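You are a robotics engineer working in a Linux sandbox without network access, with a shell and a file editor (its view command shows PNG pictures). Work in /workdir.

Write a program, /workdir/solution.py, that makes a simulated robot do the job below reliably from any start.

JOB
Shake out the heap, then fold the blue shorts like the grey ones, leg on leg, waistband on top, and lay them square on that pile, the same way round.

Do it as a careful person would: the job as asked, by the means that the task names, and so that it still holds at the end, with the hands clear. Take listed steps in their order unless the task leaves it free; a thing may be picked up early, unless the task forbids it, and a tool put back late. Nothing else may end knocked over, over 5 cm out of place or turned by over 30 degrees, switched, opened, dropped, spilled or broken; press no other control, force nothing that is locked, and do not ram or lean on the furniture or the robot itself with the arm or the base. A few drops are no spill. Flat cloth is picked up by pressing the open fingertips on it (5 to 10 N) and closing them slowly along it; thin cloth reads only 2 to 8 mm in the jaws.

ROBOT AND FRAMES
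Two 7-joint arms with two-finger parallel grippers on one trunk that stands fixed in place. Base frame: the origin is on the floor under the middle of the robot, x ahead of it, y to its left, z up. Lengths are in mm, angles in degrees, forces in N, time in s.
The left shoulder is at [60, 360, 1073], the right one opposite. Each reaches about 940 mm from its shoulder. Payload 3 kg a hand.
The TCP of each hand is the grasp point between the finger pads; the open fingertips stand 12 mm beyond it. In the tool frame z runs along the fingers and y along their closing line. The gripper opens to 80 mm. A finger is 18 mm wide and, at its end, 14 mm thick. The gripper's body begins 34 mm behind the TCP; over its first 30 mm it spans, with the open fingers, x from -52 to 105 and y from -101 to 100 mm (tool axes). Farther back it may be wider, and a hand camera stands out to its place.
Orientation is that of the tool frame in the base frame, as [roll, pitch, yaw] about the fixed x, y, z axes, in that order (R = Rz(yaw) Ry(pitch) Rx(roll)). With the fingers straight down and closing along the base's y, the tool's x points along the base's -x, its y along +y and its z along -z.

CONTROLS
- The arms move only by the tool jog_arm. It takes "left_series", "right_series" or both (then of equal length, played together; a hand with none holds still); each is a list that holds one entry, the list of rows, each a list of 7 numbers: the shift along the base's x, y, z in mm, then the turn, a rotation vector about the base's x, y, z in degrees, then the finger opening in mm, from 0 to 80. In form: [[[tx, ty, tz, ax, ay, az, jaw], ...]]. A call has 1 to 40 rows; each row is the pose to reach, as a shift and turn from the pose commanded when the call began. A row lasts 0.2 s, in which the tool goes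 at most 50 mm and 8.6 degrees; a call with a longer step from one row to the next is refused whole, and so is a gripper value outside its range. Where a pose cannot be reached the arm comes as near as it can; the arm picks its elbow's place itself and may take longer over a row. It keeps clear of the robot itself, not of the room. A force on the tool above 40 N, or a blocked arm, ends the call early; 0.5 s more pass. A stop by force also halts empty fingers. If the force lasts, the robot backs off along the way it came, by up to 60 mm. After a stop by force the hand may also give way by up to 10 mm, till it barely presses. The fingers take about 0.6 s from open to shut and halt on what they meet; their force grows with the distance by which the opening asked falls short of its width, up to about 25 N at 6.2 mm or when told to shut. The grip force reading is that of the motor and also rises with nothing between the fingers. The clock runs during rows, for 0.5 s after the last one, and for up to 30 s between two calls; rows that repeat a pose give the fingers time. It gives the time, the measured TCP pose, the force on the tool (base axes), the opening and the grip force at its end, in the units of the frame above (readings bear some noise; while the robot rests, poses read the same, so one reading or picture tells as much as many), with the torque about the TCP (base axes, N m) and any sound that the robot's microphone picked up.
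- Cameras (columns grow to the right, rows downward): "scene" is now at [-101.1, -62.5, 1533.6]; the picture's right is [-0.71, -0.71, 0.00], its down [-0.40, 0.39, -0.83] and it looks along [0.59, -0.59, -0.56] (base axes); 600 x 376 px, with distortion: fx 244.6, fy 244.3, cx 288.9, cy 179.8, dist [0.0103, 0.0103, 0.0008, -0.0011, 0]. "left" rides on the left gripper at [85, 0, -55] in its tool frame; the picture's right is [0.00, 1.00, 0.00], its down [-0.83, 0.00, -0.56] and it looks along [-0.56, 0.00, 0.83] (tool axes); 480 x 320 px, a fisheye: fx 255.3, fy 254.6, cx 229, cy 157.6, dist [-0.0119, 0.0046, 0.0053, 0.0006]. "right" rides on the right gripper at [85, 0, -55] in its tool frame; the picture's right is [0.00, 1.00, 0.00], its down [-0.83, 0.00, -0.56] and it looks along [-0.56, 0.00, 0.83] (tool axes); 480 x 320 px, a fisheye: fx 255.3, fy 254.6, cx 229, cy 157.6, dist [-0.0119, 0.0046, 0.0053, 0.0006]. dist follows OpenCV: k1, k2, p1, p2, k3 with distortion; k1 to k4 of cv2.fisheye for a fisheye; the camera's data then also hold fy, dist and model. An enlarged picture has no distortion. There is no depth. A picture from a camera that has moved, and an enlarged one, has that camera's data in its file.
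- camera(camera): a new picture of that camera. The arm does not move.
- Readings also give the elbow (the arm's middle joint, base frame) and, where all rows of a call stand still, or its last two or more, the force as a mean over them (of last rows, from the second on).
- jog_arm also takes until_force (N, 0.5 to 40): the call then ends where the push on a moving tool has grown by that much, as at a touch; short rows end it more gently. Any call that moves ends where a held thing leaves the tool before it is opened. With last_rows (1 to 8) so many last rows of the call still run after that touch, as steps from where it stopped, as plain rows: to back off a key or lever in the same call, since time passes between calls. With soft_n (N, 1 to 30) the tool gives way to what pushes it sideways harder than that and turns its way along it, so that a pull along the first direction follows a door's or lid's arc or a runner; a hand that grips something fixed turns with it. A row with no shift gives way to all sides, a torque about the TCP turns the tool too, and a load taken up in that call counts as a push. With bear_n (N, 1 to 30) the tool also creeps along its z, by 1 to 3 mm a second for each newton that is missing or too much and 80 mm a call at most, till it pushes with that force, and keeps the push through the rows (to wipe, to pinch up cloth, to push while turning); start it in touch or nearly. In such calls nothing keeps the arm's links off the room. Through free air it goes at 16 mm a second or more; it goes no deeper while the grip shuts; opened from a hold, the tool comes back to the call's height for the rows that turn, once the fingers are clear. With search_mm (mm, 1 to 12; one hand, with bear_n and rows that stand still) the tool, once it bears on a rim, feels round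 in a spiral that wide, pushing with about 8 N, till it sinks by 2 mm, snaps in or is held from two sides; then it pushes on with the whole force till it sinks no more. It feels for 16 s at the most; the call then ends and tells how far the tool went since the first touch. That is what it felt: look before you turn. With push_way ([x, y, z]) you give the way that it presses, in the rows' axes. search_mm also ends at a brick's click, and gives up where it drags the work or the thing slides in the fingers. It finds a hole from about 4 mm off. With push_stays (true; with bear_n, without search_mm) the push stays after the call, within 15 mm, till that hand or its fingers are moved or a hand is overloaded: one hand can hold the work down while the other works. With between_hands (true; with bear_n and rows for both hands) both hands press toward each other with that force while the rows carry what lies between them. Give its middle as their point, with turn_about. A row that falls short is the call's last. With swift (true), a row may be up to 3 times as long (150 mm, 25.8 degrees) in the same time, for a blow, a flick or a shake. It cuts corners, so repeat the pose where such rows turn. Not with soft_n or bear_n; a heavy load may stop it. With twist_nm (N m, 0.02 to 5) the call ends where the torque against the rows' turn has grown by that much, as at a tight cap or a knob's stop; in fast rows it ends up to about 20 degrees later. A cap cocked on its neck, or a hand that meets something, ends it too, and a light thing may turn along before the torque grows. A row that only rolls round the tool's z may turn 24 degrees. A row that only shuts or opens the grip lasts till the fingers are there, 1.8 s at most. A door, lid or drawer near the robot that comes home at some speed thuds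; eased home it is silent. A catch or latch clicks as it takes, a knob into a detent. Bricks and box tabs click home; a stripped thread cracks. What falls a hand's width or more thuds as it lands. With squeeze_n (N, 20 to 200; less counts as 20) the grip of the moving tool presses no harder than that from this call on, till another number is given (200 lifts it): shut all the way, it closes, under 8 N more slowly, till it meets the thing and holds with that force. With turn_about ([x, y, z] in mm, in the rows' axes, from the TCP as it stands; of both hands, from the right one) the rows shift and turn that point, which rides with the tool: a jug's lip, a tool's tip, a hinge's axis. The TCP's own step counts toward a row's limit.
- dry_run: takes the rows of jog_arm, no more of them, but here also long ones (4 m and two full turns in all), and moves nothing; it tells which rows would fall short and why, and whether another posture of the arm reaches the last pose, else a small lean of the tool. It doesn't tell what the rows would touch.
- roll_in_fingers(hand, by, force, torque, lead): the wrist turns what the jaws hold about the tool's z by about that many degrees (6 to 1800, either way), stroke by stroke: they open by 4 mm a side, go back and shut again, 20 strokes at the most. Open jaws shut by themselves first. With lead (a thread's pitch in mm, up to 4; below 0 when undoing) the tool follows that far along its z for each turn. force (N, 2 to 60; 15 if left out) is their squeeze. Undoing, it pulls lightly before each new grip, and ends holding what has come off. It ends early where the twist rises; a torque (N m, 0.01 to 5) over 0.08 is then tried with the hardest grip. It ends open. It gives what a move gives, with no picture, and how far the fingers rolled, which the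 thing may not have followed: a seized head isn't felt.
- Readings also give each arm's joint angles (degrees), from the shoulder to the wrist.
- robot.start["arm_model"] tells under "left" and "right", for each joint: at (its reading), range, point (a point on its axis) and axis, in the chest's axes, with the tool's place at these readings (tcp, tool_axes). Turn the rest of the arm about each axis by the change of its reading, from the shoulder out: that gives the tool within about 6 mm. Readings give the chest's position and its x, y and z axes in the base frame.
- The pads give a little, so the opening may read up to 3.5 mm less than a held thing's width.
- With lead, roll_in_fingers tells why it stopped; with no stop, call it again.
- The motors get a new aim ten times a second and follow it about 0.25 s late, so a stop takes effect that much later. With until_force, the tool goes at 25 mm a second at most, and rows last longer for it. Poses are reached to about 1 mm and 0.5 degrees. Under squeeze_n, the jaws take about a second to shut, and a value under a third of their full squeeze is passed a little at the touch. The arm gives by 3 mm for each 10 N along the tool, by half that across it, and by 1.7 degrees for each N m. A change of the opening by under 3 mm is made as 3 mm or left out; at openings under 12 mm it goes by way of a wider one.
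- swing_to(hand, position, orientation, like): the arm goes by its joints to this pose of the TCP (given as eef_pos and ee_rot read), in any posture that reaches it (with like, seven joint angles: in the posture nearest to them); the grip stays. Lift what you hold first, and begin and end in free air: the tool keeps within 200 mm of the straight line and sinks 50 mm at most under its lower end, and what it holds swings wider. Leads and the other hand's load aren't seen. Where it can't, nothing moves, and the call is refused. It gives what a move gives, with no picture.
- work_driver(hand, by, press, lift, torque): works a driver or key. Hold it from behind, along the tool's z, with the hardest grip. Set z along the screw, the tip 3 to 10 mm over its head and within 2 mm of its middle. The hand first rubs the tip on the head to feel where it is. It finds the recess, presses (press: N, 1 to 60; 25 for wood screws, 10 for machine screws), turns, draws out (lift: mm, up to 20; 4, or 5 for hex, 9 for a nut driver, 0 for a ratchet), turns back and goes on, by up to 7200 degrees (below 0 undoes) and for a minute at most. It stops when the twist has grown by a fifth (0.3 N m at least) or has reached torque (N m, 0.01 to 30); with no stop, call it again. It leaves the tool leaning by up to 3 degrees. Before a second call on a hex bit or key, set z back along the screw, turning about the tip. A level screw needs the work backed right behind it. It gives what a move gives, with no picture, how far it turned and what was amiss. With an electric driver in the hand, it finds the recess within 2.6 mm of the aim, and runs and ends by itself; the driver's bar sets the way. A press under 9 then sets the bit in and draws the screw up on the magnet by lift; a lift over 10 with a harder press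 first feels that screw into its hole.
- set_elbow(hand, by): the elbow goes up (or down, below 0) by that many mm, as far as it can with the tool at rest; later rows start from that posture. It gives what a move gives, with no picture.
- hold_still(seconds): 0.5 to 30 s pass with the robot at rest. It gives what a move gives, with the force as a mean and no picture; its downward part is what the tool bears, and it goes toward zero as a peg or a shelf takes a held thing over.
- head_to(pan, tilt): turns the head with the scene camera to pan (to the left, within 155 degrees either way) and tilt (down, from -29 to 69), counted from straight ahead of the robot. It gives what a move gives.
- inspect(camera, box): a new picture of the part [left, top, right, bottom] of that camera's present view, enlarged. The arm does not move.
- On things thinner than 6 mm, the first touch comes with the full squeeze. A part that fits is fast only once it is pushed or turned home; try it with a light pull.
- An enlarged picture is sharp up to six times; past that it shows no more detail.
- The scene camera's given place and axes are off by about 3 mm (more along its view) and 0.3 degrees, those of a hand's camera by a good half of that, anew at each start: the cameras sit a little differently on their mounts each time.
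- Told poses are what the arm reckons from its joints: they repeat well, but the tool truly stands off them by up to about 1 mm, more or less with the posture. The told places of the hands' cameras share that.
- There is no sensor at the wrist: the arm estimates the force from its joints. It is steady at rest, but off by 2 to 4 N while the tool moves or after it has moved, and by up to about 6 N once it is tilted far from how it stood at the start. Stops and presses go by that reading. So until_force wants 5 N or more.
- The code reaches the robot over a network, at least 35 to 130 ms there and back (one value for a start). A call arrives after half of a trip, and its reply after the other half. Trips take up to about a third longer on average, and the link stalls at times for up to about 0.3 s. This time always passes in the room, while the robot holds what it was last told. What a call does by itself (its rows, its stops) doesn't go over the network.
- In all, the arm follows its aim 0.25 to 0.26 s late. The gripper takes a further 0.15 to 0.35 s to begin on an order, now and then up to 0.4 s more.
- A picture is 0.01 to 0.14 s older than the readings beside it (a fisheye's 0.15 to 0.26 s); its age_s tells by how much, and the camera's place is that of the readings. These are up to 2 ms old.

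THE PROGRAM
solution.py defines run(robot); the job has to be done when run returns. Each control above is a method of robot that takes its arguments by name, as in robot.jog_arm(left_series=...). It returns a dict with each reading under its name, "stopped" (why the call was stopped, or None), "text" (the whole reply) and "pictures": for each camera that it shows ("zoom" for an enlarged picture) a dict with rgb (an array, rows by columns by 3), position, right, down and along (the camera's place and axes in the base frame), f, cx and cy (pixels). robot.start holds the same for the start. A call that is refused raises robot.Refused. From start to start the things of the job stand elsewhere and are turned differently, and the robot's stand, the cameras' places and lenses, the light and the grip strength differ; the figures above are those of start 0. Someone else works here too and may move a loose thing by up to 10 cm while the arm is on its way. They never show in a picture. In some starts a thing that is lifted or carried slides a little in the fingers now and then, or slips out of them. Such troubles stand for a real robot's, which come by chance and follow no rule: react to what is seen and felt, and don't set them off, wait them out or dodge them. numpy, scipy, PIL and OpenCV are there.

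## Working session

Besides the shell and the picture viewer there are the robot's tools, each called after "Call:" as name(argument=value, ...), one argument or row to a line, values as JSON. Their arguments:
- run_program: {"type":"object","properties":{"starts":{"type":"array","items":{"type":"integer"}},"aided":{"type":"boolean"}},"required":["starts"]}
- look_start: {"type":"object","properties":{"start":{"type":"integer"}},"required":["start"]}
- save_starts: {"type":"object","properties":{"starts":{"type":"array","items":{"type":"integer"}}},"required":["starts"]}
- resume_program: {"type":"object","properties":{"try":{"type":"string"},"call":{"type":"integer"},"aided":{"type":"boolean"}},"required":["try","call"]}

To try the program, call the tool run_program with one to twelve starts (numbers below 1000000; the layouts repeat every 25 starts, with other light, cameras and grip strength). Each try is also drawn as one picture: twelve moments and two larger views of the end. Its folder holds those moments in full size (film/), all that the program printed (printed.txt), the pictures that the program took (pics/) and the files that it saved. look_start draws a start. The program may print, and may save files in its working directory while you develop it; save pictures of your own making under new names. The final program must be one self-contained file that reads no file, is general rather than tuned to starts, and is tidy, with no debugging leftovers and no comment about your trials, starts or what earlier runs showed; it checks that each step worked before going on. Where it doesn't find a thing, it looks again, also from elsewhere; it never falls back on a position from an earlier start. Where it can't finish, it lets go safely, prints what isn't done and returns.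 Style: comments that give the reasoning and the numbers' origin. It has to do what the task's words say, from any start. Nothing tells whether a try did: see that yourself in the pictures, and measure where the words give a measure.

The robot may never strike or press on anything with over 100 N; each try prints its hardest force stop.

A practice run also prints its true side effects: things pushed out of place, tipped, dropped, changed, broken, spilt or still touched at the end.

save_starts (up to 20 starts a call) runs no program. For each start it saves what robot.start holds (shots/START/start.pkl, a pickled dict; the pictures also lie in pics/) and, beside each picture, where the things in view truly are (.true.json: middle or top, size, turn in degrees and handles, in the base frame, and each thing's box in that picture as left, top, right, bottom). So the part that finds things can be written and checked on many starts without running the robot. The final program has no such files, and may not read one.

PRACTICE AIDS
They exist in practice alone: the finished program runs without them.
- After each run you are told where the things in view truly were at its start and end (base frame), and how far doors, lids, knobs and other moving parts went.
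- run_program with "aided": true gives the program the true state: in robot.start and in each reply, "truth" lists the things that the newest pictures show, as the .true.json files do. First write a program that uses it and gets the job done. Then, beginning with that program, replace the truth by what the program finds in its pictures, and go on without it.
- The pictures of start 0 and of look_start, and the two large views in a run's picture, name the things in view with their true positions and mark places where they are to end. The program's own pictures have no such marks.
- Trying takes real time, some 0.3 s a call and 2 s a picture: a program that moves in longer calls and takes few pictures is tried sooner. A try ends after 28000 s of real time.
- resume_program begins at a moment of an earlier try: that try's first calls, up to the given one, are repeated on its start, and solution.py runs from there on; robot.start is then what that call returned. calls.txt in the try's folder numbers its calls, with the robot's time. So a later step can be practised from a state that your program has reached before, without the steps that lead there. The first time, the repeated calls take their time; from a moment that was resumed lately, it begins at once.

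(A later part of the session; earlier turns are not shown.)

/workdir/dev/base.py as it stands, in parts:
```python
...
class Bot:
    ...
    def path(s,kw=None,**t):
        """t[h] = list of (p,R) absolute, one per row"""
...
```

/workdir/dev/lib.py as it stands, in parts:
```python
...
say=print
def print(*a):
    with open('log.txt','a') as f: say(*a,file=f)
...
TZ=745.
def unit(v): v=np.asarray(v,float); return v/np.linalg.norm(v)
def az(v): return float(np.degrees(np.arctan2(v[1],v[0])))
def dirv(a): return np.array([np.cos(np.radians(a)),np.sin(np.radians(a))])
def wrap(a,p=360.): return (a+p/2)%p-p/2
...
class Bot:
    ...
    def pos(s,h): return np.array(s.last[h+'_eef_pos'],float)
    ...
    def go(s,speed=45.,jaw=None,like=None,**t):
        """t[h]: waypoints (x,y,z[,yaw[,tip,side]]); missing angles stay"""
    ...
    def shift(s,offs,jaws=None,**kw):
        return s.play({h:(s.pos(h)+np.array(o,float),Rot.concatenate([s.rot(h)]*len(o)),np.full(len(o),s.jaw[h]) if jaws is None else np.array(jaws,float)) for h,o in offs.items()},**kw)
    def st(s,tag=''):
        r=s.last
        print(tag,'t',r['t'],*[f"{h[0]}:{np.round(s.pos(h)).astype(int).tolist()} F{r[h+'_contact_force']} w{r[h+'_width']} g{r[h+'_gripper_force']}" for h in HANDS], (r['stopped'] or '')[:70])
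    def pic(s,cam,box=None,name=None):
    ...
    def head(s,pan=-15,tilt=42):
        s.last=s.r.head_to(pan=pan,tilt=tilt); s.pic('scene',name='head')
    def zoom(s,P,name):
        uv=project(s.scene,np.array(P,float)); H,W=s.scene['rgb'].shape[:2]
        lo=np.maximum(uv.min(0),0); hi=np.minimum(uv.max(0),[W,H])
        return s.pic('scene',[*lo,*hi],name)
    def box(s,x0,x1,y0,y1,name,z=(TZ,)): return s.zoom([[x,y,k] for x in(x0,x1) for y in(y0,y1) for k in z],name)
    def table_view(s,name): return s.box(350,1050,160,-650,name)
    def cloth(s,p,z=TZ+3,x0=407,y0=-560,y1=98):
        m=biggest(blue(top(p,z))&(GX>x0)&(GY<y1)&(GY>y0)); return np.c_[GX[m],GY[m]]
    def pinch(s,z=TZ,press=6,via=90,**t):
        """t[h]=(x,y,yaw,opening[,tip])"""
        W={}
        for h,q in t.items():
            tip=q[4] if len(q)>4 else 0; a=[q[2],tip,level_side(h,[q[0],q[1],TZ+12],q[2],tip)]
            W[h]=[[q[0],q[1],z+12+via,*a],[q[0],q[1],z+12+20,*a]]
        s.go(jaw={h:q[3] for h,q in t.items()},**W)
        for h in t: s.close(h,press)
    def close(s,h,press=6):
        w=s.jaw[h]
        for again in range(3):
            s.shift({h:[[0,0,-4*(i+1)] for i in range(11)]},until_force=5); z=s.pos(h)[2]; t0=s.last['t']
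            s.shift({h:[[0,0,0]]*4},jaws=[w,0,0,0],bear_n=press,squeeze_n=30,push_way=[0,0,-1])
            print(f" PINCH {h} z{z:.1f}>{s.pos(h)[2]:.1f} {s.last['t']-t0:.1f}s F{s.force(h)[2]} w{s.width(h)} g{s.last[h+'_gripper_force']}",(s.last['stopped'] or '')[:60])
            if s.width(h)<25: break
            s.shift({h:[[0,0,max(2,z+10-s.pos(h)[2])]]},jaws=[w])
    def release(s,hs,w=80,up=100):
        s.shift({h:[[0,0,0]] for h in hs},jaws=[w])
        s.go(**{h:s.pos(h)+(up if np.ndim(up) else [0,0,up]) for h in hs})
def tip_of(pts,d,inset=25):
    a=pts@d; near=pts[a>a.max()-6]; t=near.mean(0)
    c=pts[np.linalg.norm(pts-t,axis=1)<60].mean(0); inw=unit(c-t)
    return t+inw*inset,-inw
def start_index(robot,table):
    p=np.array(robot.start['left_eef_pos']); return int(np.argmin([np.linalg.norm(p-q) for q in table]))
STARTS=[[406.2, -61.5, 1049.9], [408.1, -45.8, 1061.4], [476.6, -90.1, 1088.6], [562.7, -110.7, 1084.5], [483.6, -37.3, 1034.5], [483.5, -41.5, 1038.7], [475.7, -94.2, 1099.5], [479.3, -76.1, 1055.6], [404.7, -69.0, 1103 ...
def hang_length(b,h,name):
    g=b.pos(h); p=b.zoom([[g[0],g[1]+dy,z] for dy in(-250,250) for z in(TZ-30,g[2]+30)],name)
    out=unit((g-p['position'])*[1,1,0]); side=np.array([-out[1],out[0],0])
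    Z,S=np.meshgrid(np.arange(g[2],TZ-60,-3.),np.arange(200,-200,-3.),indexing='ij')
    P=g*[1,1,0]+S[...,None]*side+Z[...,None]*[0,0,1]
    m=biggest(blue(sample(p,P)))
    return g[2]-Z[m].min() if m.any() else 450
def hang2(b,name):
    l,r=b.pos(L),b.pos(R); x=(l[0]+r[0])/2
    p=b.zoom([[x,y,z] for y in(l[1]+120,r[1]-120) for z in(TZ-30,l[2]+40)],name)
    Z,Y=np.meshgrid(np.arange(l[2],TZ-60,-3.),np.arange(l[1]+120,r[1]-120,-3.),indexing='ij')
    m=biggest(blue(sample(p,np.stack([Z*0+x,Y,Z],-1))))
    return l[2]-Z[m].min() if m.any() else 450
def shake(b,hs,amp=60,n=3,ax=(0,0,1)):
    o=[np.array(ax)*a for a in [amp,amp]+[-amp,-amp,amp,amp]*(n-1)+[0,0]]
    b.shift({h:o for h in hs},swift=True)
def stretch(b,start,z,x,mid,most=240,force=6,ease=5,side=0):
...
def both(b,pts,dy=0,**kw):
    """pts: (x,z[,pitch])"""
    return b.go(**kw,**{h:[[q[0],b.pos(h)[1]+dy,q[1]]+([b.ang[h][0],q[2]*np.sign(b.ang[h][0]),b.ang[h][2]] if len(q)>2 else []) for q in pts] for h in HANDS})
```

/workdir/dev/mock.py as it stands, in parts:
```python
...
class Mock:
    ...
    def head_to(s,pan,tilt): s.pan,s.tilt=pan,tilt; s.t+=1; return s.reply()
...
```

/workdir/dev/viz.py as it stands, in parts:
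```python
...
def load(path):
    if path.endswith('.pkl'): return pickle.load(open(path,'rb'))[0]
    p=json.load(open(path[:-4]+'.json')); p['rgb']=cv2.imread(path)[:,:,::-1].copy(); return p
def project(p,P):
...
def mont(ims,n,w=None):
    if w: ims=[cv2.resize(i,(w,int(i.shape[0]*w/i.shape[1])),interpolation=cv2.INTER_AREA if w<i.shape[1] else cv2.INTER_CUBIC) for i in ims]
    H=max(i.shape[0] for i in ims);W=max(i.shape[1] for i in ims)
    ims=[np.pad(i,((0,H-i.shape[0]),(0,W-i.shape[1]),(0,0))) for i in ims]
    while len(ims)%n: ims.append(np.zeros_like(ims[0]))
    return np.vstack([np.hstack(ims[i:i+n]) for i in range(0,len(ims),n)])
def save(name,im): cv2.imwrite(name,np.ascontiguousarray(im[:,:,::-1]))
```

View /workdir/v1.png

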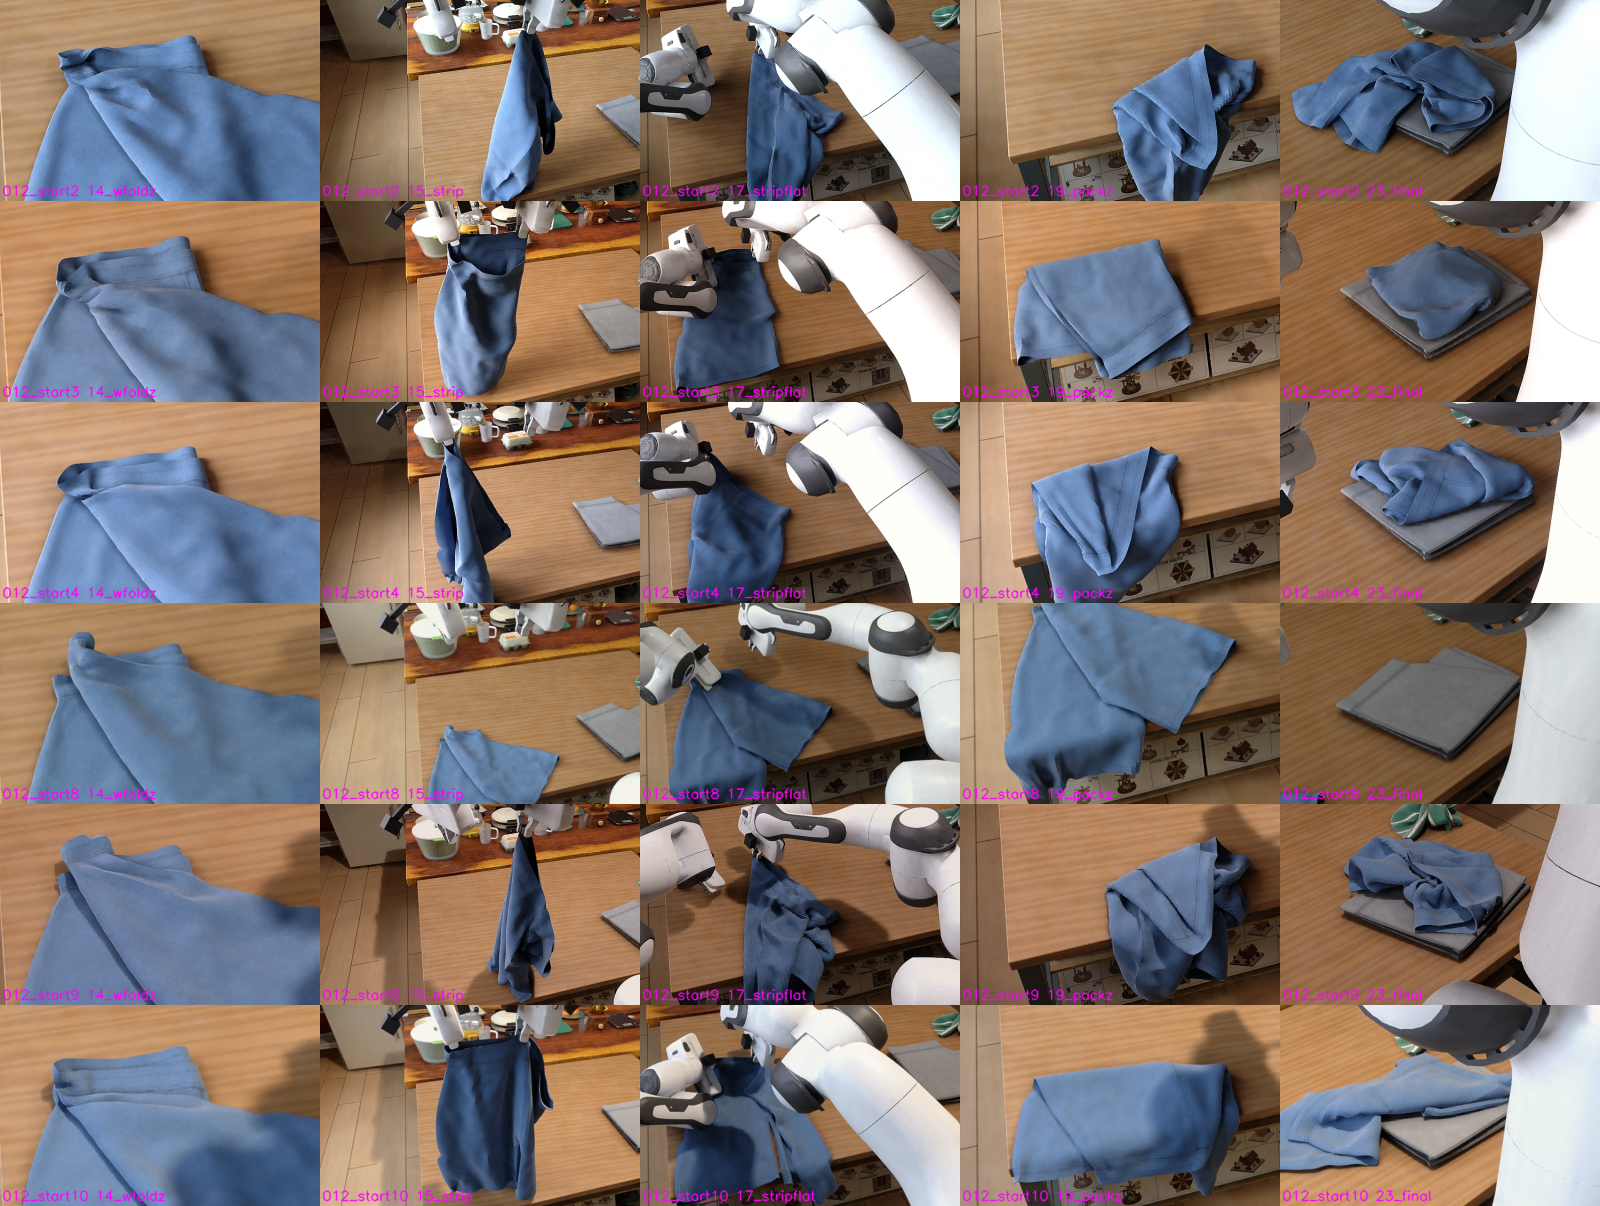

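```bash
cd /workdir; python3 - <<'E'
import pickle,glob,sys
sys.path.insert(0,'dev')
from viz import *
ims=[]
for f in ['runs/012_start8/p_23_final.pkl','runs/012_start8/p_21_finalR.pkl','runs/012_start3/p_23_final.pkl','runs/012_start3/p_21_finalR.pkl']:
    p,tr,last=pickle.load(open(f,'rb'))
    g=[t for t in tr if 'grey' in t['name']]; print(g); print([t for t in tr if 'blue' in t['name']])
    t=max(g,key=lambda t:t['centre'][2]); a=np.radians(t['yaw']+90); u=np.array([np.cos(a),np.sin(a),0]); v=np.array([-u[1],u[0],0])
    U,V=np.meshgrid(np.arange(200,-200,-1.),np.arange(200,-200,-1.),indexing='ij')
    P=np.array([*t['centre'][:2],775])+U[...,None]*u+V[...,None]*v
    uv=project(p,P).astype(np.float32); o=cv2.remap(p['rgb'],uv[...,0],uv[...,1],cv2.INTER_CUBIC)
    cv2.rectangle(o,(200-158,200-139),(200+158,200+139),(255,0,0),1)
    ims.append(o)
save('v1.png',mont(ims,4))
E
```

```text
[]
[{'name': 'blue shorts', 'centre': [576.0, -90.0, 745.0], 'corners': [[799.0, -5.0, 748.0], [397.0, 98.0, 733.0], [377.0, -201.0, 748.0], [557.0, -364.0, 757.0]], 'top_z': 789.0, 'own_corners': [[535.0, -375.0, 761.0], [385.0, 71.0, 623.0], [752.0, 21.0, 752.0], [803.0, -23.0, 781.0]], 'lies_open': 0.55, 'neck': [777.0, -137.0, 755.0]}]Traceback (most recent call last):
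  File "<stdin>", line 8, in <module>
ValueError: max() iterable argument is empty
```

View /workdir/v1.png

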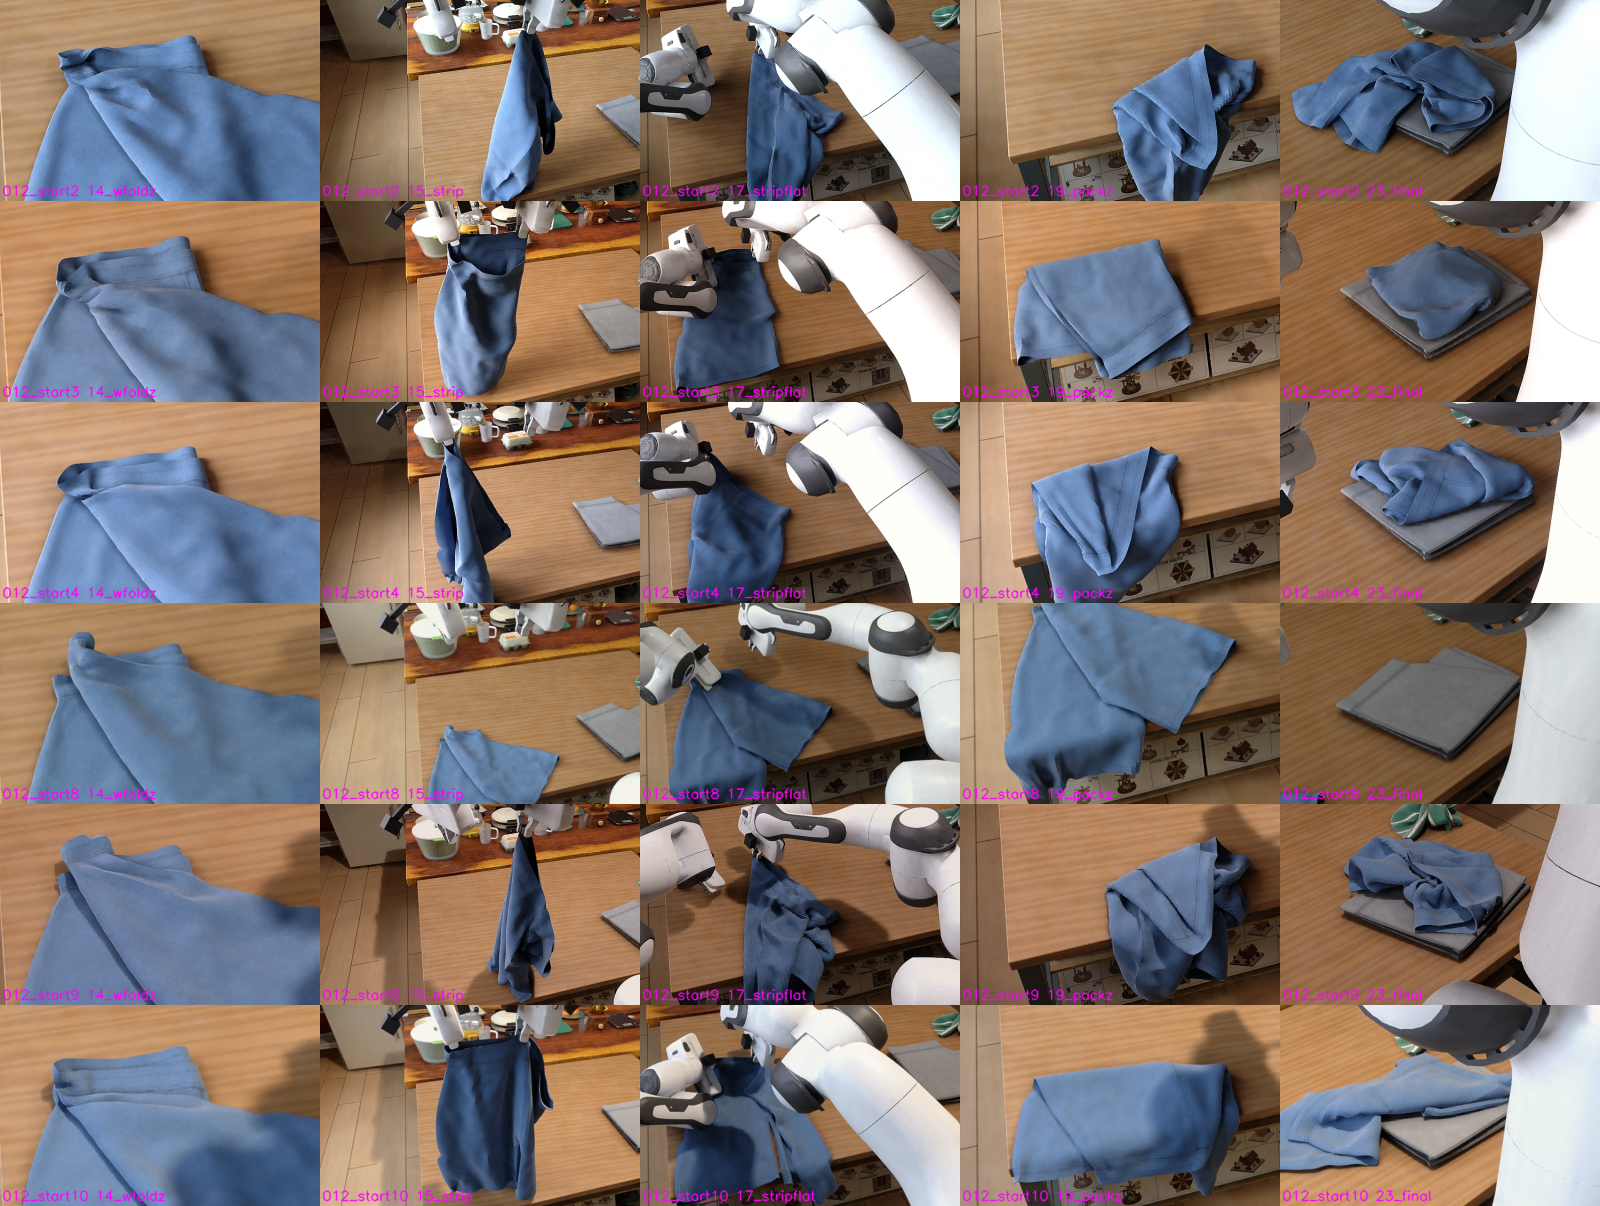

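```bash
cd /workdir; cat >> dev/viz.py <<'E'
def pile_of(d):
    for f in sorted(glob.glob(d+'/p_*.pkl')):
        for t in pickle.load(open(f,'rb'))[1] or []:
            if 'grey' in t['name'] and t['centre'][2]>762: return t
def pile_ortho(p,t,z=777,half=200,box=True):
    a=np.radians(t['yaw']+90); u=np.array([np.cos(a),np.sin(a),0]); v=np.array([-u[1],u[0],0])
    U,V=np.meshgrid(np.arange(half,-half,-1.),np.arange(half,-half,-1.),indexing='ij')
    P=np.array([*t['centre'][:2],z])+U[...,None]*u+V[...,None]*v
    uv=project(p,P).astype(np.float32); o=cv2.remap(p['rgb'],uv[...,0],uv[...,1],cv2.INTER_CUBIC)
    if box: cv2.rectangle(o,(half-158,half-139),(half+158,half+139),(255,0,0),1)
    return o
E
python3 - <<'E'
import pickle,glob,sys
sys.path.insert(0,'dev')
from viz import *
ims=[]
for f in ['runs/012_start8/p_23_final.pkl','runs/012_start8/p_21_finalR.pkl','runs/012_start3/p_23_final.pkl','runs/012_start3/p_21_finalR.pkl']:
    p,tr,last=pickle.load(open(f,'rb')); t=pile_of(f.rsplit('/',1)[0]); print(t)
    ims.append(pile_ortho(p,t,775))
save('v1.png',mont(ims,4))
E
```

```text
{'name': 'folded grey shorts', 'centre': [612.0, -717.0, 769.0], 'size': [317.0, 278.0, 16.0], 'yaw': -77.0, 'tilt': 0, 'foot_top_z': [761.0, 777.0]}
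{'name': 'folded grey shorts', 'centre': [612.0, -717.0, 769.0], 'size': [317.0, 278.0, 16.0], 'yaw': -77.0, 'tilt': 0, 'foot_top_z': [761.0, 777.0]}
{'name': 'folded grey shorts', 'centre': [632.0, -714.0, 769.0], 'size': [317.0, 278.0, 16.0], 'yaw': -91.0, 'tilt': 0, 'foot_top_z': [761.0, 777.0]}
{'name': 'folded grey shorts', 'centre': [632.0, -714.0, 769.0], 'size': [317.0, 278.0, 16.0], 'yaw': -91.0, 'tilt': 0, 'foot_top_z': [761.0, 777.0]}
```

View /workdir/v1.png

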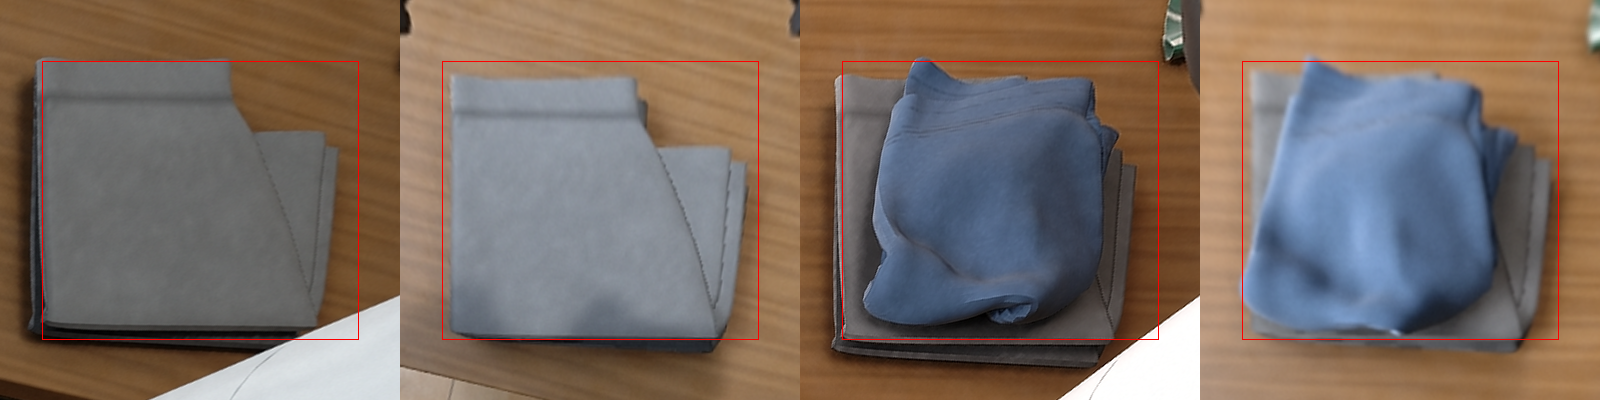

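```bash
cd /workdir; python3 - <<'E'
import pickle,glob,sys,json
sys.path.insert(0,'dev')
from viz import *
for k in range(25):
    best=None
    for f in glob.glob(f'shots/{k}/**/*.true.json',recursive=True):
        j=json.load(open(f)); j=j if isinstance(j,list) else [v for v in j.values() if isinstance(v,list)][0]
        for t in j:
            if isinstance(t,dict) and 'grey' in t.get('name','') and t['centre'][2]>762: best=t
    if best is None and k<12: best=pile_of(f'runs/012_start{k}')
    if best is None: print(k,None); continue
    a=np.radians(best['yaw']+90); u=np.array([np.cos(a),np.sin(a)]); v=np.array([-u[1],u[0]]); c=np.array(best['centre'][:2])
    d=lambda p,q: round(np.linalg.norm(c+p*u+q*v-[60,-360]))
    print(k,c,best['yaw']+90,'hem',d(40,-110),'cross',d(-115,-95),'stack',d(110,-20),'M',d(110,130),'nearleft',d(-115,130), 'xmin',round(min((c-135*u+q*v)[0] for q in(150,-115))))
E
```

```text
0 [ 623. -720.] 7.0 hem 771 cross 657 stack 768 M 691 nearleft 498 xmin 471
1 [ 621. -724.] -6.0 hem 759 cross 625 stack 777 M 727 nearleft 511 xmin 475
2 [ 629. -800.] 9.0 hem 828 cross 725 stack 812 M 720 nearleft 546 xmin 472
3 [ 632. -714.] -1.0 hem 767 cross 638 stack 778 M 721 nearleft 510 xmin 495
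4 [ 655. -696.] -1.0 hem 775 cross 643 stack 790 M 737 nearleft 524 xmin 518
5 [ 630. -800.] -10.0 hem 810 cross 676 stack 827 M 775 nearleft 561 xmin 477
6 [ 608. -795.] 15.0 hem 813 cross 723 stack 785 M 681 nearleft 527 xmin 439
7 [ 691. -703.] 14.0 hem 824 cross 713 stack 815 M 731 nearleft 546 xmin 524
8 [ 612. -717.] 13.0 hem 766 cross 662 stack 751 M 663 nearleft 484 xmin 447
9 [ 610. -813.] 14.0 hem 825 cross 736 stack 798 M 694 nearleft 540 xmin 443
10 [ 637. -826.] 0.0 hem 844 cross 727 stack 842 M 765 nearleft 571 xmin 502
11 [ 607. -729.] -9.0 hem 747 cross 611 stack 768 M 723 nearleft 505 xmin 456
12 [ 612. -820.] 1.0 hem 823 cross 709 stack 817 M 737 nearleft 547 xmin 474
13 None
14 None
15 [ 603. -800.] 3.0 hem 804 cross 693 stack 796 M 714 nearleft 527 xmin 460
16 [ 603. -739.] -1.0 hem 760 cross 636 stack 766 M 702 nearleft 496 xmin 466
17 [ 669. -692.] 11.0 hem 797 cross 681 stack 793 M 716 nearleft 523 xmin 508
18 None
19 [ 576. -721.] 3.0 hem 732 cross 615 stack 731 M 659 nearleft 460 xmin 433
20 None
21 [ 634. -696.] 3.0 hem 762 cross 637 stack 769 M 706 nearleft 500 xmin 491
22 None
23 None
24 [ 637. -782.] -4.0 hem 810 cross 683 stack 820 M 758 nearleft 550 xmin 494
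```

```bash
cd /workdir; cat > dev/chain.py <<'E'
EDGE=[(330,1260),(335,1150),(370,1000),(378,TZ+45)]
def unfold(b):
    b.go(left=[480,260,1000,-90],right=[630,-350,900,0]); b.head()
    b.go(right=[630,-350,810,0],speed=25); b.shift({R:[[0,0,0]]},jaws=[0],squeeze_n=30); b.st('heap')
    for it in range(2):
        z=[1280,1450][it]; y=[-20,50][it]
        p=b.pos(R)
        b.go(right=[[p[0],p[1],p[2]+150],[570,y,z,90,0,0]]); b.st('up')
        shake(b,[R],amp=40,n=2)
        Lh=hang_length(b,R,f'hang{it}'); print('  hang',Lh)
        zt=TZ+Lh
        if it==0:
            b.go(speed=35,right=[[570,y,zt-30,90],[570,-430,TZ+70,90]])
            b.release([R],up=120)
            pts=b.cloth(b.table_view('tip0')); t,d=tip_of(pts,np.array([0,1.])); print('  tip',t,d)
            b.pinch(right=(*t,az(d),70),via=120)
        else:
            b.go(speed=35,right=[[570,y,zt-50,90],[570,-530,TZ+240,90]])
            pts=b.cloth(b.table_view('tip1')); t,d=tip_of(pts,np.array([0,1.])); print('  tip',t,d)
            b.pinch(left=(*t,wrap(az(d)-90)-90,70))
    stretch(b,470,1220,480,-210)
    shake(b,HANDS,amp=40,n=2,ax=(.5,0,.85)); b.st('shaken')
    D=hang2(b,'diag'); print('  depth',D)
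    both(b,[(410,TZ+D+10),(440,TZ+D-40),(820,TZ+55)],dy=80-b.pos(L)[1],speed=35); b.st('laid')
    pts=b.cloth(b.table_view('tip2')); t,d=tip_of(pts,np.array([-1,0.])); print('  tip',t,d)
    h=min(HANDS,key=lambda h:abs(b.pos(h)[1]-t[1]))
    b.release([h],up=100)
    b.pinch(**{h:(*t,wrap(az(d),180),70)},via=110)
    stretch(b,470,1250,520,-200,ease=45)
    shake(b,HANDS,amp=40,n=2,ax=(.5,0,.85)); b.st('shaken')
    hang2(b,'hem'); D=460
    both(b,[(800,TZ+D+20),(770,TZ+D-70),(600,TZ+D-150),(450,TZ+120),(450,TZ+60)],dy=80-b.pos(L)[1],speed=35); b.st('laid')
    b.release(HANDS,up=100)
    b.go(left=[480,220,1000,-90],right=[480,-600,1000,90])
    return b.table_view('waist')
def on_pile(b,u,v):
    a=b.pile['yaw']+90; return np.array(b.pile['centre'][:2])+u*dirv(a)+v*dirv(a+90)
def pile_view(b,name):
    c=on_pile(b,0,0); b.last=b.r.head_to(pan=-45,tilt=42); b.pic('scene',name='head2')
    return b.zoom([[c[0]+i,c[1]+j,TZ+30] for i in(-230,230) for j in(-230,230)],name)
def finish(b,w=60):
    b.release([R],w=w,up=110); a=b.pile['yaw']+90
    q=on_pile(b,-100,0); b.go(right=[*q,1060,a,0,0],jaw=80); b.pic(R,name='finalR')
    b.go(left=[480,260,1000,-90,0,0],right=[560,-280,1000,0]); pile_view(b,'final')
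E
cat > dev/e9.py <<'E'
def spread(b):
    W=sorted(np.array(b.tr['own_corners'])[2:,:2],key=lambda p:-p[1]); e=unit(W[0]-W[1]); a=np.array([e[1],-e[0]])
    b.pinch(**{h:(*(w-14*a+18*s*e),az(s*e),50) for h,w,s in((L,W[0],-1),(R,W[1],1))})
    stretch(b,290,1270,480,-190,most=90,ease=3)
    shake(b,HANDS,amp=40,n=2,ax=(.5,0,.85)); b.st('shaken')
    hang2(b,'wh')
    both(b,EDGE)
    both(b,[(450,TZ+35),(680,TZ+35),(715,TZ+22)],speed=25,dy=-190-(b.pos(L)[1]+b.pos(R)[1])/2); b.st('dragged')
    b.release(HANDS,w=50,up=[15,0,90])
def band(pts):
    x=np.percentile(pts[:,0],99); far=pts[(pts[:,0]>x-50)&(pts[:,0]<x-15)]
    yl,yr=np.percentile(far[:,1],[99.5,.5])
    edge=lambda y: pts[np.abs(pts[:,1]-y)<8,0].max()
    return np.array([edge(yl-25),yl]),np.array([edge(yr+25),yr])
def leg_fold(b):
    b.go(left=[480,260,1000,0,0,0],right=[600,-520,1000,0,0,0])
    pts=b.cloth(b.table_view('part')); C,D=band(pts); ym=(C[1]+D[1])/2
    ys=pts[np.abs(pts[:,0]-440)<6,1].max(); print('  band',C,D,ys)
    b.pinch(right=(C[0]-20,C[1]-13,0,50),left=(440,ys-13,0,50))
    g={h:b.pos(h) for h in HANDS}; y0=-55
    b.go(speed=25,**{h:[[*g[h][:2],TZ+32],[g[h][0],g[h][1]+y0-ym+5,TZ+32]] for h in HANDS}); b.st('shifted'); b.table_view('shifted')
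    b.go(speed=35,**{h:[[g[h][0],y0+(g[h][1]-ym)*np.cos(t),TZ+30+.75*(g[h][1]-ym)*np.sin(t)] for t in np.linspace(0,np.pi,9)[1:]] for h in HANDS}); b.st('folded')
    b.release(HANDS,w=50,up=[0,-25,90])
    b.go(left=[480,220,1000,-90,0,0],right=[620,-470,1000,90,0,0])
    p=b.table_view('fold'); b.box(600,800,20,-300,'foldz')
    return band(b.cloth(p,z=TZ+8))
def touch(b,h,xy,ang,w,press=6):
    b.go(jaw=w,**{h:[[*xy,TZ+100,*ang],[*xy,TZ+38,*ang]]}); b.close(h,press)
def grip_band(b,M,S,kind):
    print('  M,S',M,S)
    if kind==0:
        touch(b,R,S+[-20,18],[90,-4,15],70,10); touch(b,L,M+[-20,-18],[-90,4,15],70,10)
    else:
        if kind==1: touch(b,R,S+[-20,20],[135,0,0],80)
        else: touch(b,R,S+[-20,20],[180,-4,0],70,10)
        b.go(right=[*b.pos(R)[:2],TZ+22,90,0,25])
        touch(b,L,M+[-20,-20],[-135,0,0],80)
        b.go(left=[*b.pos(L)[:2],TZ+22,-90,0,15])
def s_fold(b,u0,tilt):
    w=np.linalg.norm((b.pos(L)-b.pos(R))[:2]); print('  w',w)
    def at(q,a,w,tilt=0):
        """q: L grip; the stack lies w to its right"""
        return [*q,a-90,0,15],[*(q[:2]+w*np.cos(np.radians(tilt))*dirv(a-90)),q[2]+w*np.sin(np.radians(tilt)),a+90,0,15]
    def path(Q,**kw):
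        P=[at(np.array(q[:3],float),u0,w,q[3]) for q in Q]; b.go(left=[p[0] for p in P],right=[p[1] for p in P],**kw)
    m=b.pos(L); a=u0; u0=0
    path([(m[0]-30,m[1],TZ+130,0),(520,m[1],1270,0)]); b.st('lifted')
    b.shift({L:[[0,3*(i+1),0] for i in range(8)],R:[[0,-3*(i+1),0] for i in range(8)]},until_force=6); b.st('taut')
    w=b.pos(L)[1]-b.pos(R)[1]-6; print('  w',w)
    path([(520,m[1],1270,tilt)])
    shake(b,HANDS,amp=40,n=2,ax=(.5,0,.85)); b.st('shaken'); hang2(b,'strip')
    u0=a; end=np.array([700,-70.]) if a<10 else np.array([660,-25.])
    P=lambda s,z,t: (*(end+s*dirv(a)),TZ+z,t)
    path([P(100,490,tilt)])
    path([P(95,440,tilt),P(40,380,tilt),P(-130,300,tilt/2),P(-335,250,0)],speed=30); b.st('landed'); b.table_view('land'); b.pic(R,name='landR')
    path([P(-245,230,0),P(-180,205,0),P(-95,145,0),P(-25,70,0),P(0,28,0)],speed=25); b.st('crossed')
    b.release(HANDS,w=50,up=[*(20*dirv(a)),90])
    b.go(left=[480,240,1000,-90,0,0],right=[600,-520,1000,90,0,0])
    p=b.box(380,820,80,-450,'pack')
    return b.cloth(p,z=TZ+12)
def transfer(b,pts,u0,kind):
    U,V=pts@dirv(u0),pts@dirv(u0+90); un,vl=np.percentile(U,.5),np.percentile(V,99.5)
    if kind==0:
        t,d=tip_of(pts,dirv(u0-60),28); yaw=az(d); w=80
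    elif kind==1:
        t,d=tip_of(pts,dirv(u0-135),30); yaw=az(d); w=80
    else:
        u=un+105; t=u*dirv(u0)+(V[np.abs(U-u)<6].min()+25)*dirv(u0+90); yaw=u0; w=80
    if yaw<-30: yaw+=180
    g=np.array([t@dirv(u0)-un-135,t@dirv(u0+90)-vl+150]); cen=np.array([-24,23.]); r=np.linalg.norm(g-cen); hitch=r+10300/r; lead=az(g-cen)
    print('  grip',t,yaw,'uv',g,'lead',lead,hitch,'size',np.ptp(U),np.ptp(V))
    touch(b,R,t,[yaw,4 if kind==2 else 0,0],w,10 if kind==2 else 6)
    a=b.pile['yaw']+90; h0,h1=u0+lead,a+lead
    A0=t-hitch*dirv(h0); A1=on_pile(b,*g)-hitch*dirv(h1); run_in=60; A1=A1-run_in*dirv(h1); n=np.linalg.norm(A1-A0)
    from scipy.interpolate import CubicHermiteSpline
    c=CubicHermiteSpline([0,1],[A0,A1],[n*dirv(h0),n*dirv(h1)]); W=[]
    for s in np.linspace(0,1,17):
        h=az(c(s,1)); h=h0+wrap(h-h0); W.append([*(c(s)+hitch*dirv(h)),TZ+75,yaw+h-h0,0,0])
    print('  path',np.round(W)[::2,[0,1,3]].tolist())
    b.go(speed=20,right=W[:9]); b.box(380,950,-100,-800,'mid')
    b.go(speed=20,right=W[9:]+[[*on_pile(b,*g),777+30]],left=[[560,-150,1000,-90]]*9); b.st('on pile')
    pile_view(b,'held'); b.pic(L,name='heldL')
    finish(b)
def run(robot):
    b=Bot(robot); k=start_index(robot,STARTS); grip=k%3; tilt=[0,13][k//3%2]; tr=(k//3+k)%3; u0=[0,30,0][tr]
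    print('variant grip',grip,'tilt',tilt,'transfer',tr)
    unfold(b); spread(b)
    M,S=leg_fold(b); grip_band(b,M,S,grip)
    pts=s_fold(b,u0,tilt)
    if b.pile is None: pile_view(b,'pile'); b.head()
    transfer(b,pts,u0,tr)
E
cat dev/lib.py dev/chain.py dev/e9.py > solution.py; rm -f /tmp/mock/log.txt; python3 dev/mock.py 0 1 2; grep -v '  T ' /tmp/mock/log.txt | grep -i 'path\|grip\|short\|band\|variant'
```

```text
  MOCK unreachable right [ 570.   50. 1490.] [ 39.  26.   0.  27.  -0.  96. -51.] 3
total 231.8 113
  MOCK unreachable right [ 570.   50. 1490.] [ 39.  26.   0.  27.  -0.  96. -51.] 3
total 232.8000000000001 115
  MOCK unreachable right [ 570.   50. 1490.] [ 39.  26.   0.  27.  -0.  96. -51.] 3
total 229.80000000000004 114
variant grip 0 tilt 0 transfer 0
  band [738.  26.] [ 738. -158.] 76.0
  grip [ 703.31707613 -132.47614696] 132.86195430773705 uv [154.31707613 -48.47614696] lead -21.84275744567747 245.72430413490596 size 314.0 234.0
  path [[703.0, -132.0, 133.0], [631.0, -317.0, 89.0], [533.0, -422.0, 62.0], [474.0, -521.0, 52.0], [433.0, -633.0, 49.0], [416.0, -749.0, 52.0], [447.0, -857.0, 63.0], [581.0, -909.0, 92.0], [761.0, -807.0, 138.0]]
variant grip 1 tilt 0 transfer 1
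  band [740.  26.] [ 740. -158.] 76.0
  grip [ 442.19057742 -131.10758017] 50.145863114954096 uv [-113.7496712   -26.57812794] lead -151.08353912759057 202.98846096160312 size 356.93197678831376 355.9178936779897
  path [[442.0, -131.0, 50.0], [544.0, -247.0, 86.0], [641.0, -326.0, 106.0], [726.0, -413.0, 115.0], [805.0, -512.0, 117.0], [863.0, -618.0, 113.0], [872.0, -728.0, 101.0], [771.0, -816.0, 70.0], [599.0, -793.0, 25.0]]
variant grip 2 tilt 0 transfer 2
  band [738.  26.] [ 738. -158.] 76.0
  grip [ 519. -131.] 0 uv [-30.   -48.57] lead -94.79212925277287 215.23303247920217 size 314.0 232.0
  path [[519.0, -131.0, 0.0], [547.0, -213.0, 8.0], [576.0, -292.0, 13.0], [604.0, -370.0, 17.0], [629.0, -450.0, 19.0], [647.0, -531.0, 18.0], [656.0, -614.0, 16.0], [653.0, -698.0, 11.0], [634.0, -781.0, 5.0]]
```

```bash
cd /workdir; sed -i 's/\[180,-4,0\],70,10/[180,4,0],70,10/; s/\[yaw,4 if kind==2 else 0,0\]/[yaw,-4 if kind==2 else 0,0]/; s/left=\[\[560,-150,1000,-90\]\]\*9/left=[[540,-230,1050,-90,0,25]]*9/' dev/e9.py
python3 - <<'E'
import numpy as np, cv2
from scipy.interpolate import CubicHermiteSpline
def dirv(a): return np.array([np.cos(np.radians(a)),np.sin(np.radians(a))])
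def az(v): return float(np.degrees(np.arctan2(v[1],v[0])))
shape=np.array([(-135,150),(127,150),(127,-34),(65,-55),(62,-130),(-135,-112)],float)
ims=[]
for kind,g,u0,end in((0,(42,-108),0,(700,-70)),(1,(-114,-92),30,(660,-25)),(2,(-30,-97),0,(700,-70))):
  for pc,a in(((610,-813),14),((655,-696),-1),((607,-729),-9)):
    im=np.full((480,300,3),255,np.uint8); px=lambda P:np.c_[(np.atleast_2d(P)[:,0]-300)/2.5,(130-np.atleast_2d(P)[:,1])/2.5].astype(np.int32)
    T=lambda c,a,P:c+np.atleast_2d(P)@np.array([dirv(a),dirv(a+90)])
    g=np.array(g,float); c0=np.array(end)-np.array([109,132])@np.array([dirv(u0),dirv(u0+90)])
    cen=np.array([-24,23.]); r=np.linalg.norm(g-cen); hitch=r+10300/r; lead=az(g-cen)
    t=T(c0,u0,g)[0]; h0,h1=u0+lead,a+lead
    A0=t-hitch*dirv(h0); A1=T(np.array(pc),a,g)[0]-(hitch+60)*dirv(h1); n=np.linalg.norm(A1-A0)
    c=CubicHermiteSpline([0,1],[A0,A1],[n*dirv(h0),n*dirv(h1)]); W=[]
    cv2.polylines(im,[px(np.array([[405,-1075],[405,100],[1185,100]]))],False,(0,0,0))
    cv2.fillPoly(im,[px(T(np.array(pc),a,shape))],(180,180,180))
    for i,s in enumerate(np.linspace(0,1,17)):
        h=az(c(s,1)); p=c(s)+hitch*dirv(h); W.append(p)
        if i%4==0: cv2.polylines(im,[px(T(p,h-lead,shape-g))],True,(255,100,0))
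    W.append(T(np.array(pc),a,g)[0])
    cv2.polylines(im,[px(np.array(W))],False,(0,0,255),2); cv2.circle(im,tuple(px(np.array([60,-360]))[0].tolist()),int(850/2.5),(0,200,0))
    ims.append(im)
cv2.imwrite('v1.png',np.vstack([np.hstack(ims[:5]),np.hstack(ims[5:]+[ims[0]*0])]))
E
```

```text
(no output)
```

View /workdir/v1.png

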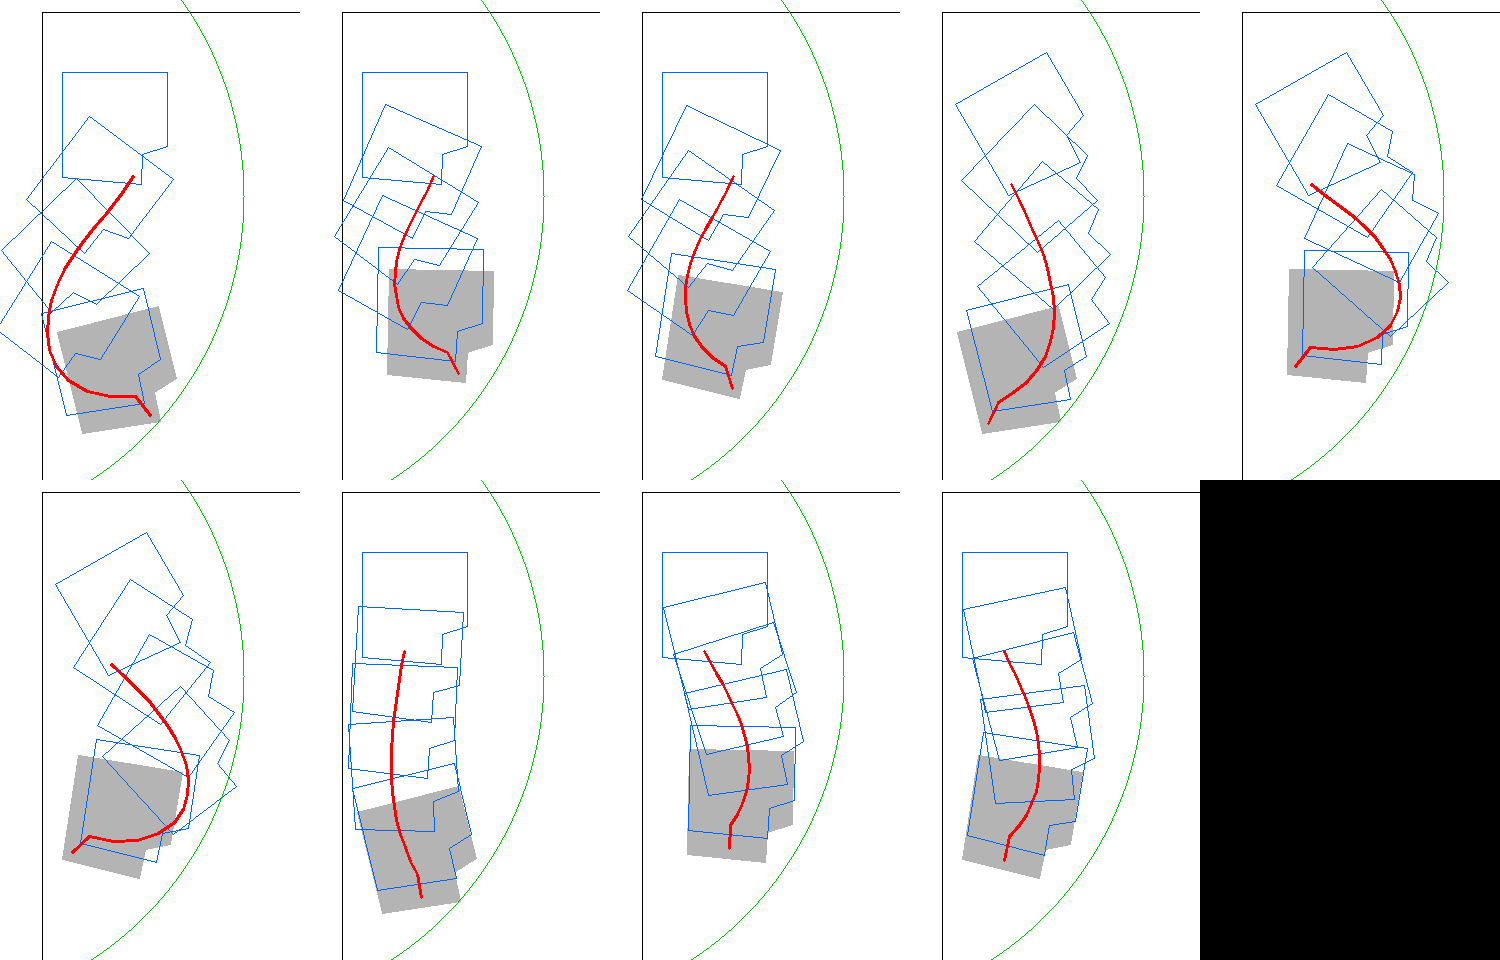

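```bash
cd /workdir; python3 - <<'E'
s=open('dev/e9.py').read()
s=s.replace("""        t,d=tip_of(pts,dirv(u0-60),28); yaw=az(d); w=80
""","""        u=un+130; t=u*dirv(u0)+(V[np.abs(U-u)<6].min()+13)*dirv(u0+90); yaw=u0; w=46
""").replace("[yaw,-4 if kind==2 else 0,0],w,10 if kind==2 else 6)","[yaw,[-4,0,-7][kind],0],w,[10,6,10][kind])").replace("TZ+75,yaw+h-h0","TZ+65,yaw+h-h0").replace("run_in=60","run_in=30").replace("u0=[0,30,0][tr]","u0=[0,35,0][tr]")
open('dev/e9.py','w').write(s)
E
cat dev/lib.py dev/chain.py dev/e9.py > solution.py; python3 dev/mock.py 0 1 2
cat >> solution.py <<'E'
def run(robot):
    b=Bot(robot)
    b.go(left=[480,260,1000,-90],right=[560,-500,1000,0]); b.head()
    pts=b.cloth(b.table_view('heap')); t,d=tip_of(pts,np.array([-1.,0]))
    b.pinch(right=(*t,wrap(az(d),180),70)); b.st('p')
    touch(b,L,[700,-70],[-135,0,0],80); b.st('q')
    say(open('log.txt').read())
E
```

```text
  MOCK unreachable right [ 570.   50. 1490.] [ 39.  26.   0.  27.  -0.  96. -51.] 3
total 225.20000000000002 113
  MOCK unreachable right [ 570.   50. 1490.] [ 39.  26.   0.  27.  -0.  96. -51.] 3
total 233.4000000000001 115
  MOCK unreachable right [ 570.   50. 1490.] [ 39.  26.   0.  27.  -0.  96. -51.] 3
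total 231.00000000000003 115
```

Call:
run_program(
  starts=[0],
)

```text
start 0: the program ran to its end; ended at 19 s after 10 calls; force stops 1, the hardest at 40 N; side effects: wash shorts is still touched; picture: runs/014_start0/film.png
truly, at the start (base frame, mm): blue shorts middle [632.0, -355.0, 778.0], its own corners (two of the hem, then the upper outer ends) [[583.0, -344.0, 746.0], [589.0, -461.0, 746.0], [697.0, -476.0, 748.0], [724.0, -326.0, 748.0]], the middle of its top edge [652.0, -431.0, 746.0], 18% lying open; folded grey shorts middle [623.0, -720.0, 769.0], turned -83.0 degrees
truly, at the end (base frame, mm): blue shorts middle [628.0, -359.0, 775.0], its own corners (two of the hem, then the upper outer ends) [[585.0, -349.0, 746.0], [591.0, -465.0, 746.0], [700.0, -475.0, 749.0], [723.0, -325.0, 748.0]], the middle of its top edge [653.0, -432.0, 746.0], 18% lying open; folded grey shorts middle [623.0, -720.0, 769.0], turned -83.0 degrees; folded grey shorts middle [619.0, -727.0, 753.0], turned -86.0 degrees; pillar board middle [730.0, -88.0, 414.0], turned -90.0 degrees; blade board middle [730.0, -362.0, 415.0], turned -90.0 degrees
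 PINCH right z766.4>767.2 3.0s F7.1 w6.9 g17.0 
p t 11.7 l:[480, 260, 1000] F[0.0, 2.4, 0.2] w80.0 g0.1 r:[540, -378, 767] F[-0.7, 1.4, 7.1] w6.9 g17.0 
  !! stopped stopped in row 2 (left hand): the force on the tool passed its limit at 40 N (the readings are from after the 
 PINCH left z757.0>756.9 1.3s F1.2 w12.4 g0.1 stopped in row 2 (left hand): the force on the tool passed i
q t 18.5 l:[701, -70, 757] F[0.8, 0.3, 1.2] w12.4 g0.1 r:[541, -378, 769] F[-1.0, 2.1, 2.8] w6.8 g16.4 stopped in row 2 (left hand): the force on the tool passed its limit a
```

```bash
cd /workdir; cat runs/014_start0/printed.txt; cut -c1-200 runs/014_start0/calls.txt
```

```text
 PINCH right z766.4>767.2 3.0s F7.1 w6.9 g17.0 
p t 11.7 l:[480, 260, 1000] F[0.0, 2.4, 0.2] w80.0 g0.1 r:[540, -378, 767] F[-0.7, 1.4, 7.1] w6.9 g17.0 
  !! stopped stopped in row 2 (left hand): the force on the tool passed its limit at 40 N (the readings are from after the 
 PINCH left z757.0>756.9 1.3s F1.2 w12.4 g0.1 stopped in row 2 (left hand): the force on the tool passed i
q t 18.5 l:[701, -70, 757] F[0.8, 0.3, 1.2] w12.4 g0.1 r:[541, -378, 769] F[-1.0, 2.1, 2.8] w6.8 g16.4 stopped in row 2 (left hand): the force on the tool passed its limit a

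1 3.3 s jog_arm
2 4.7 s head_to
3 4.8 s camera
4 4.8 s inspect
5 7.0 s jog_arm
6 8.7 s jog_arm
7 11.7 s jog_arm
8 14.9 s jog_arm
9 17.2 s jog_arm
10 18.5 s jog_arm
```

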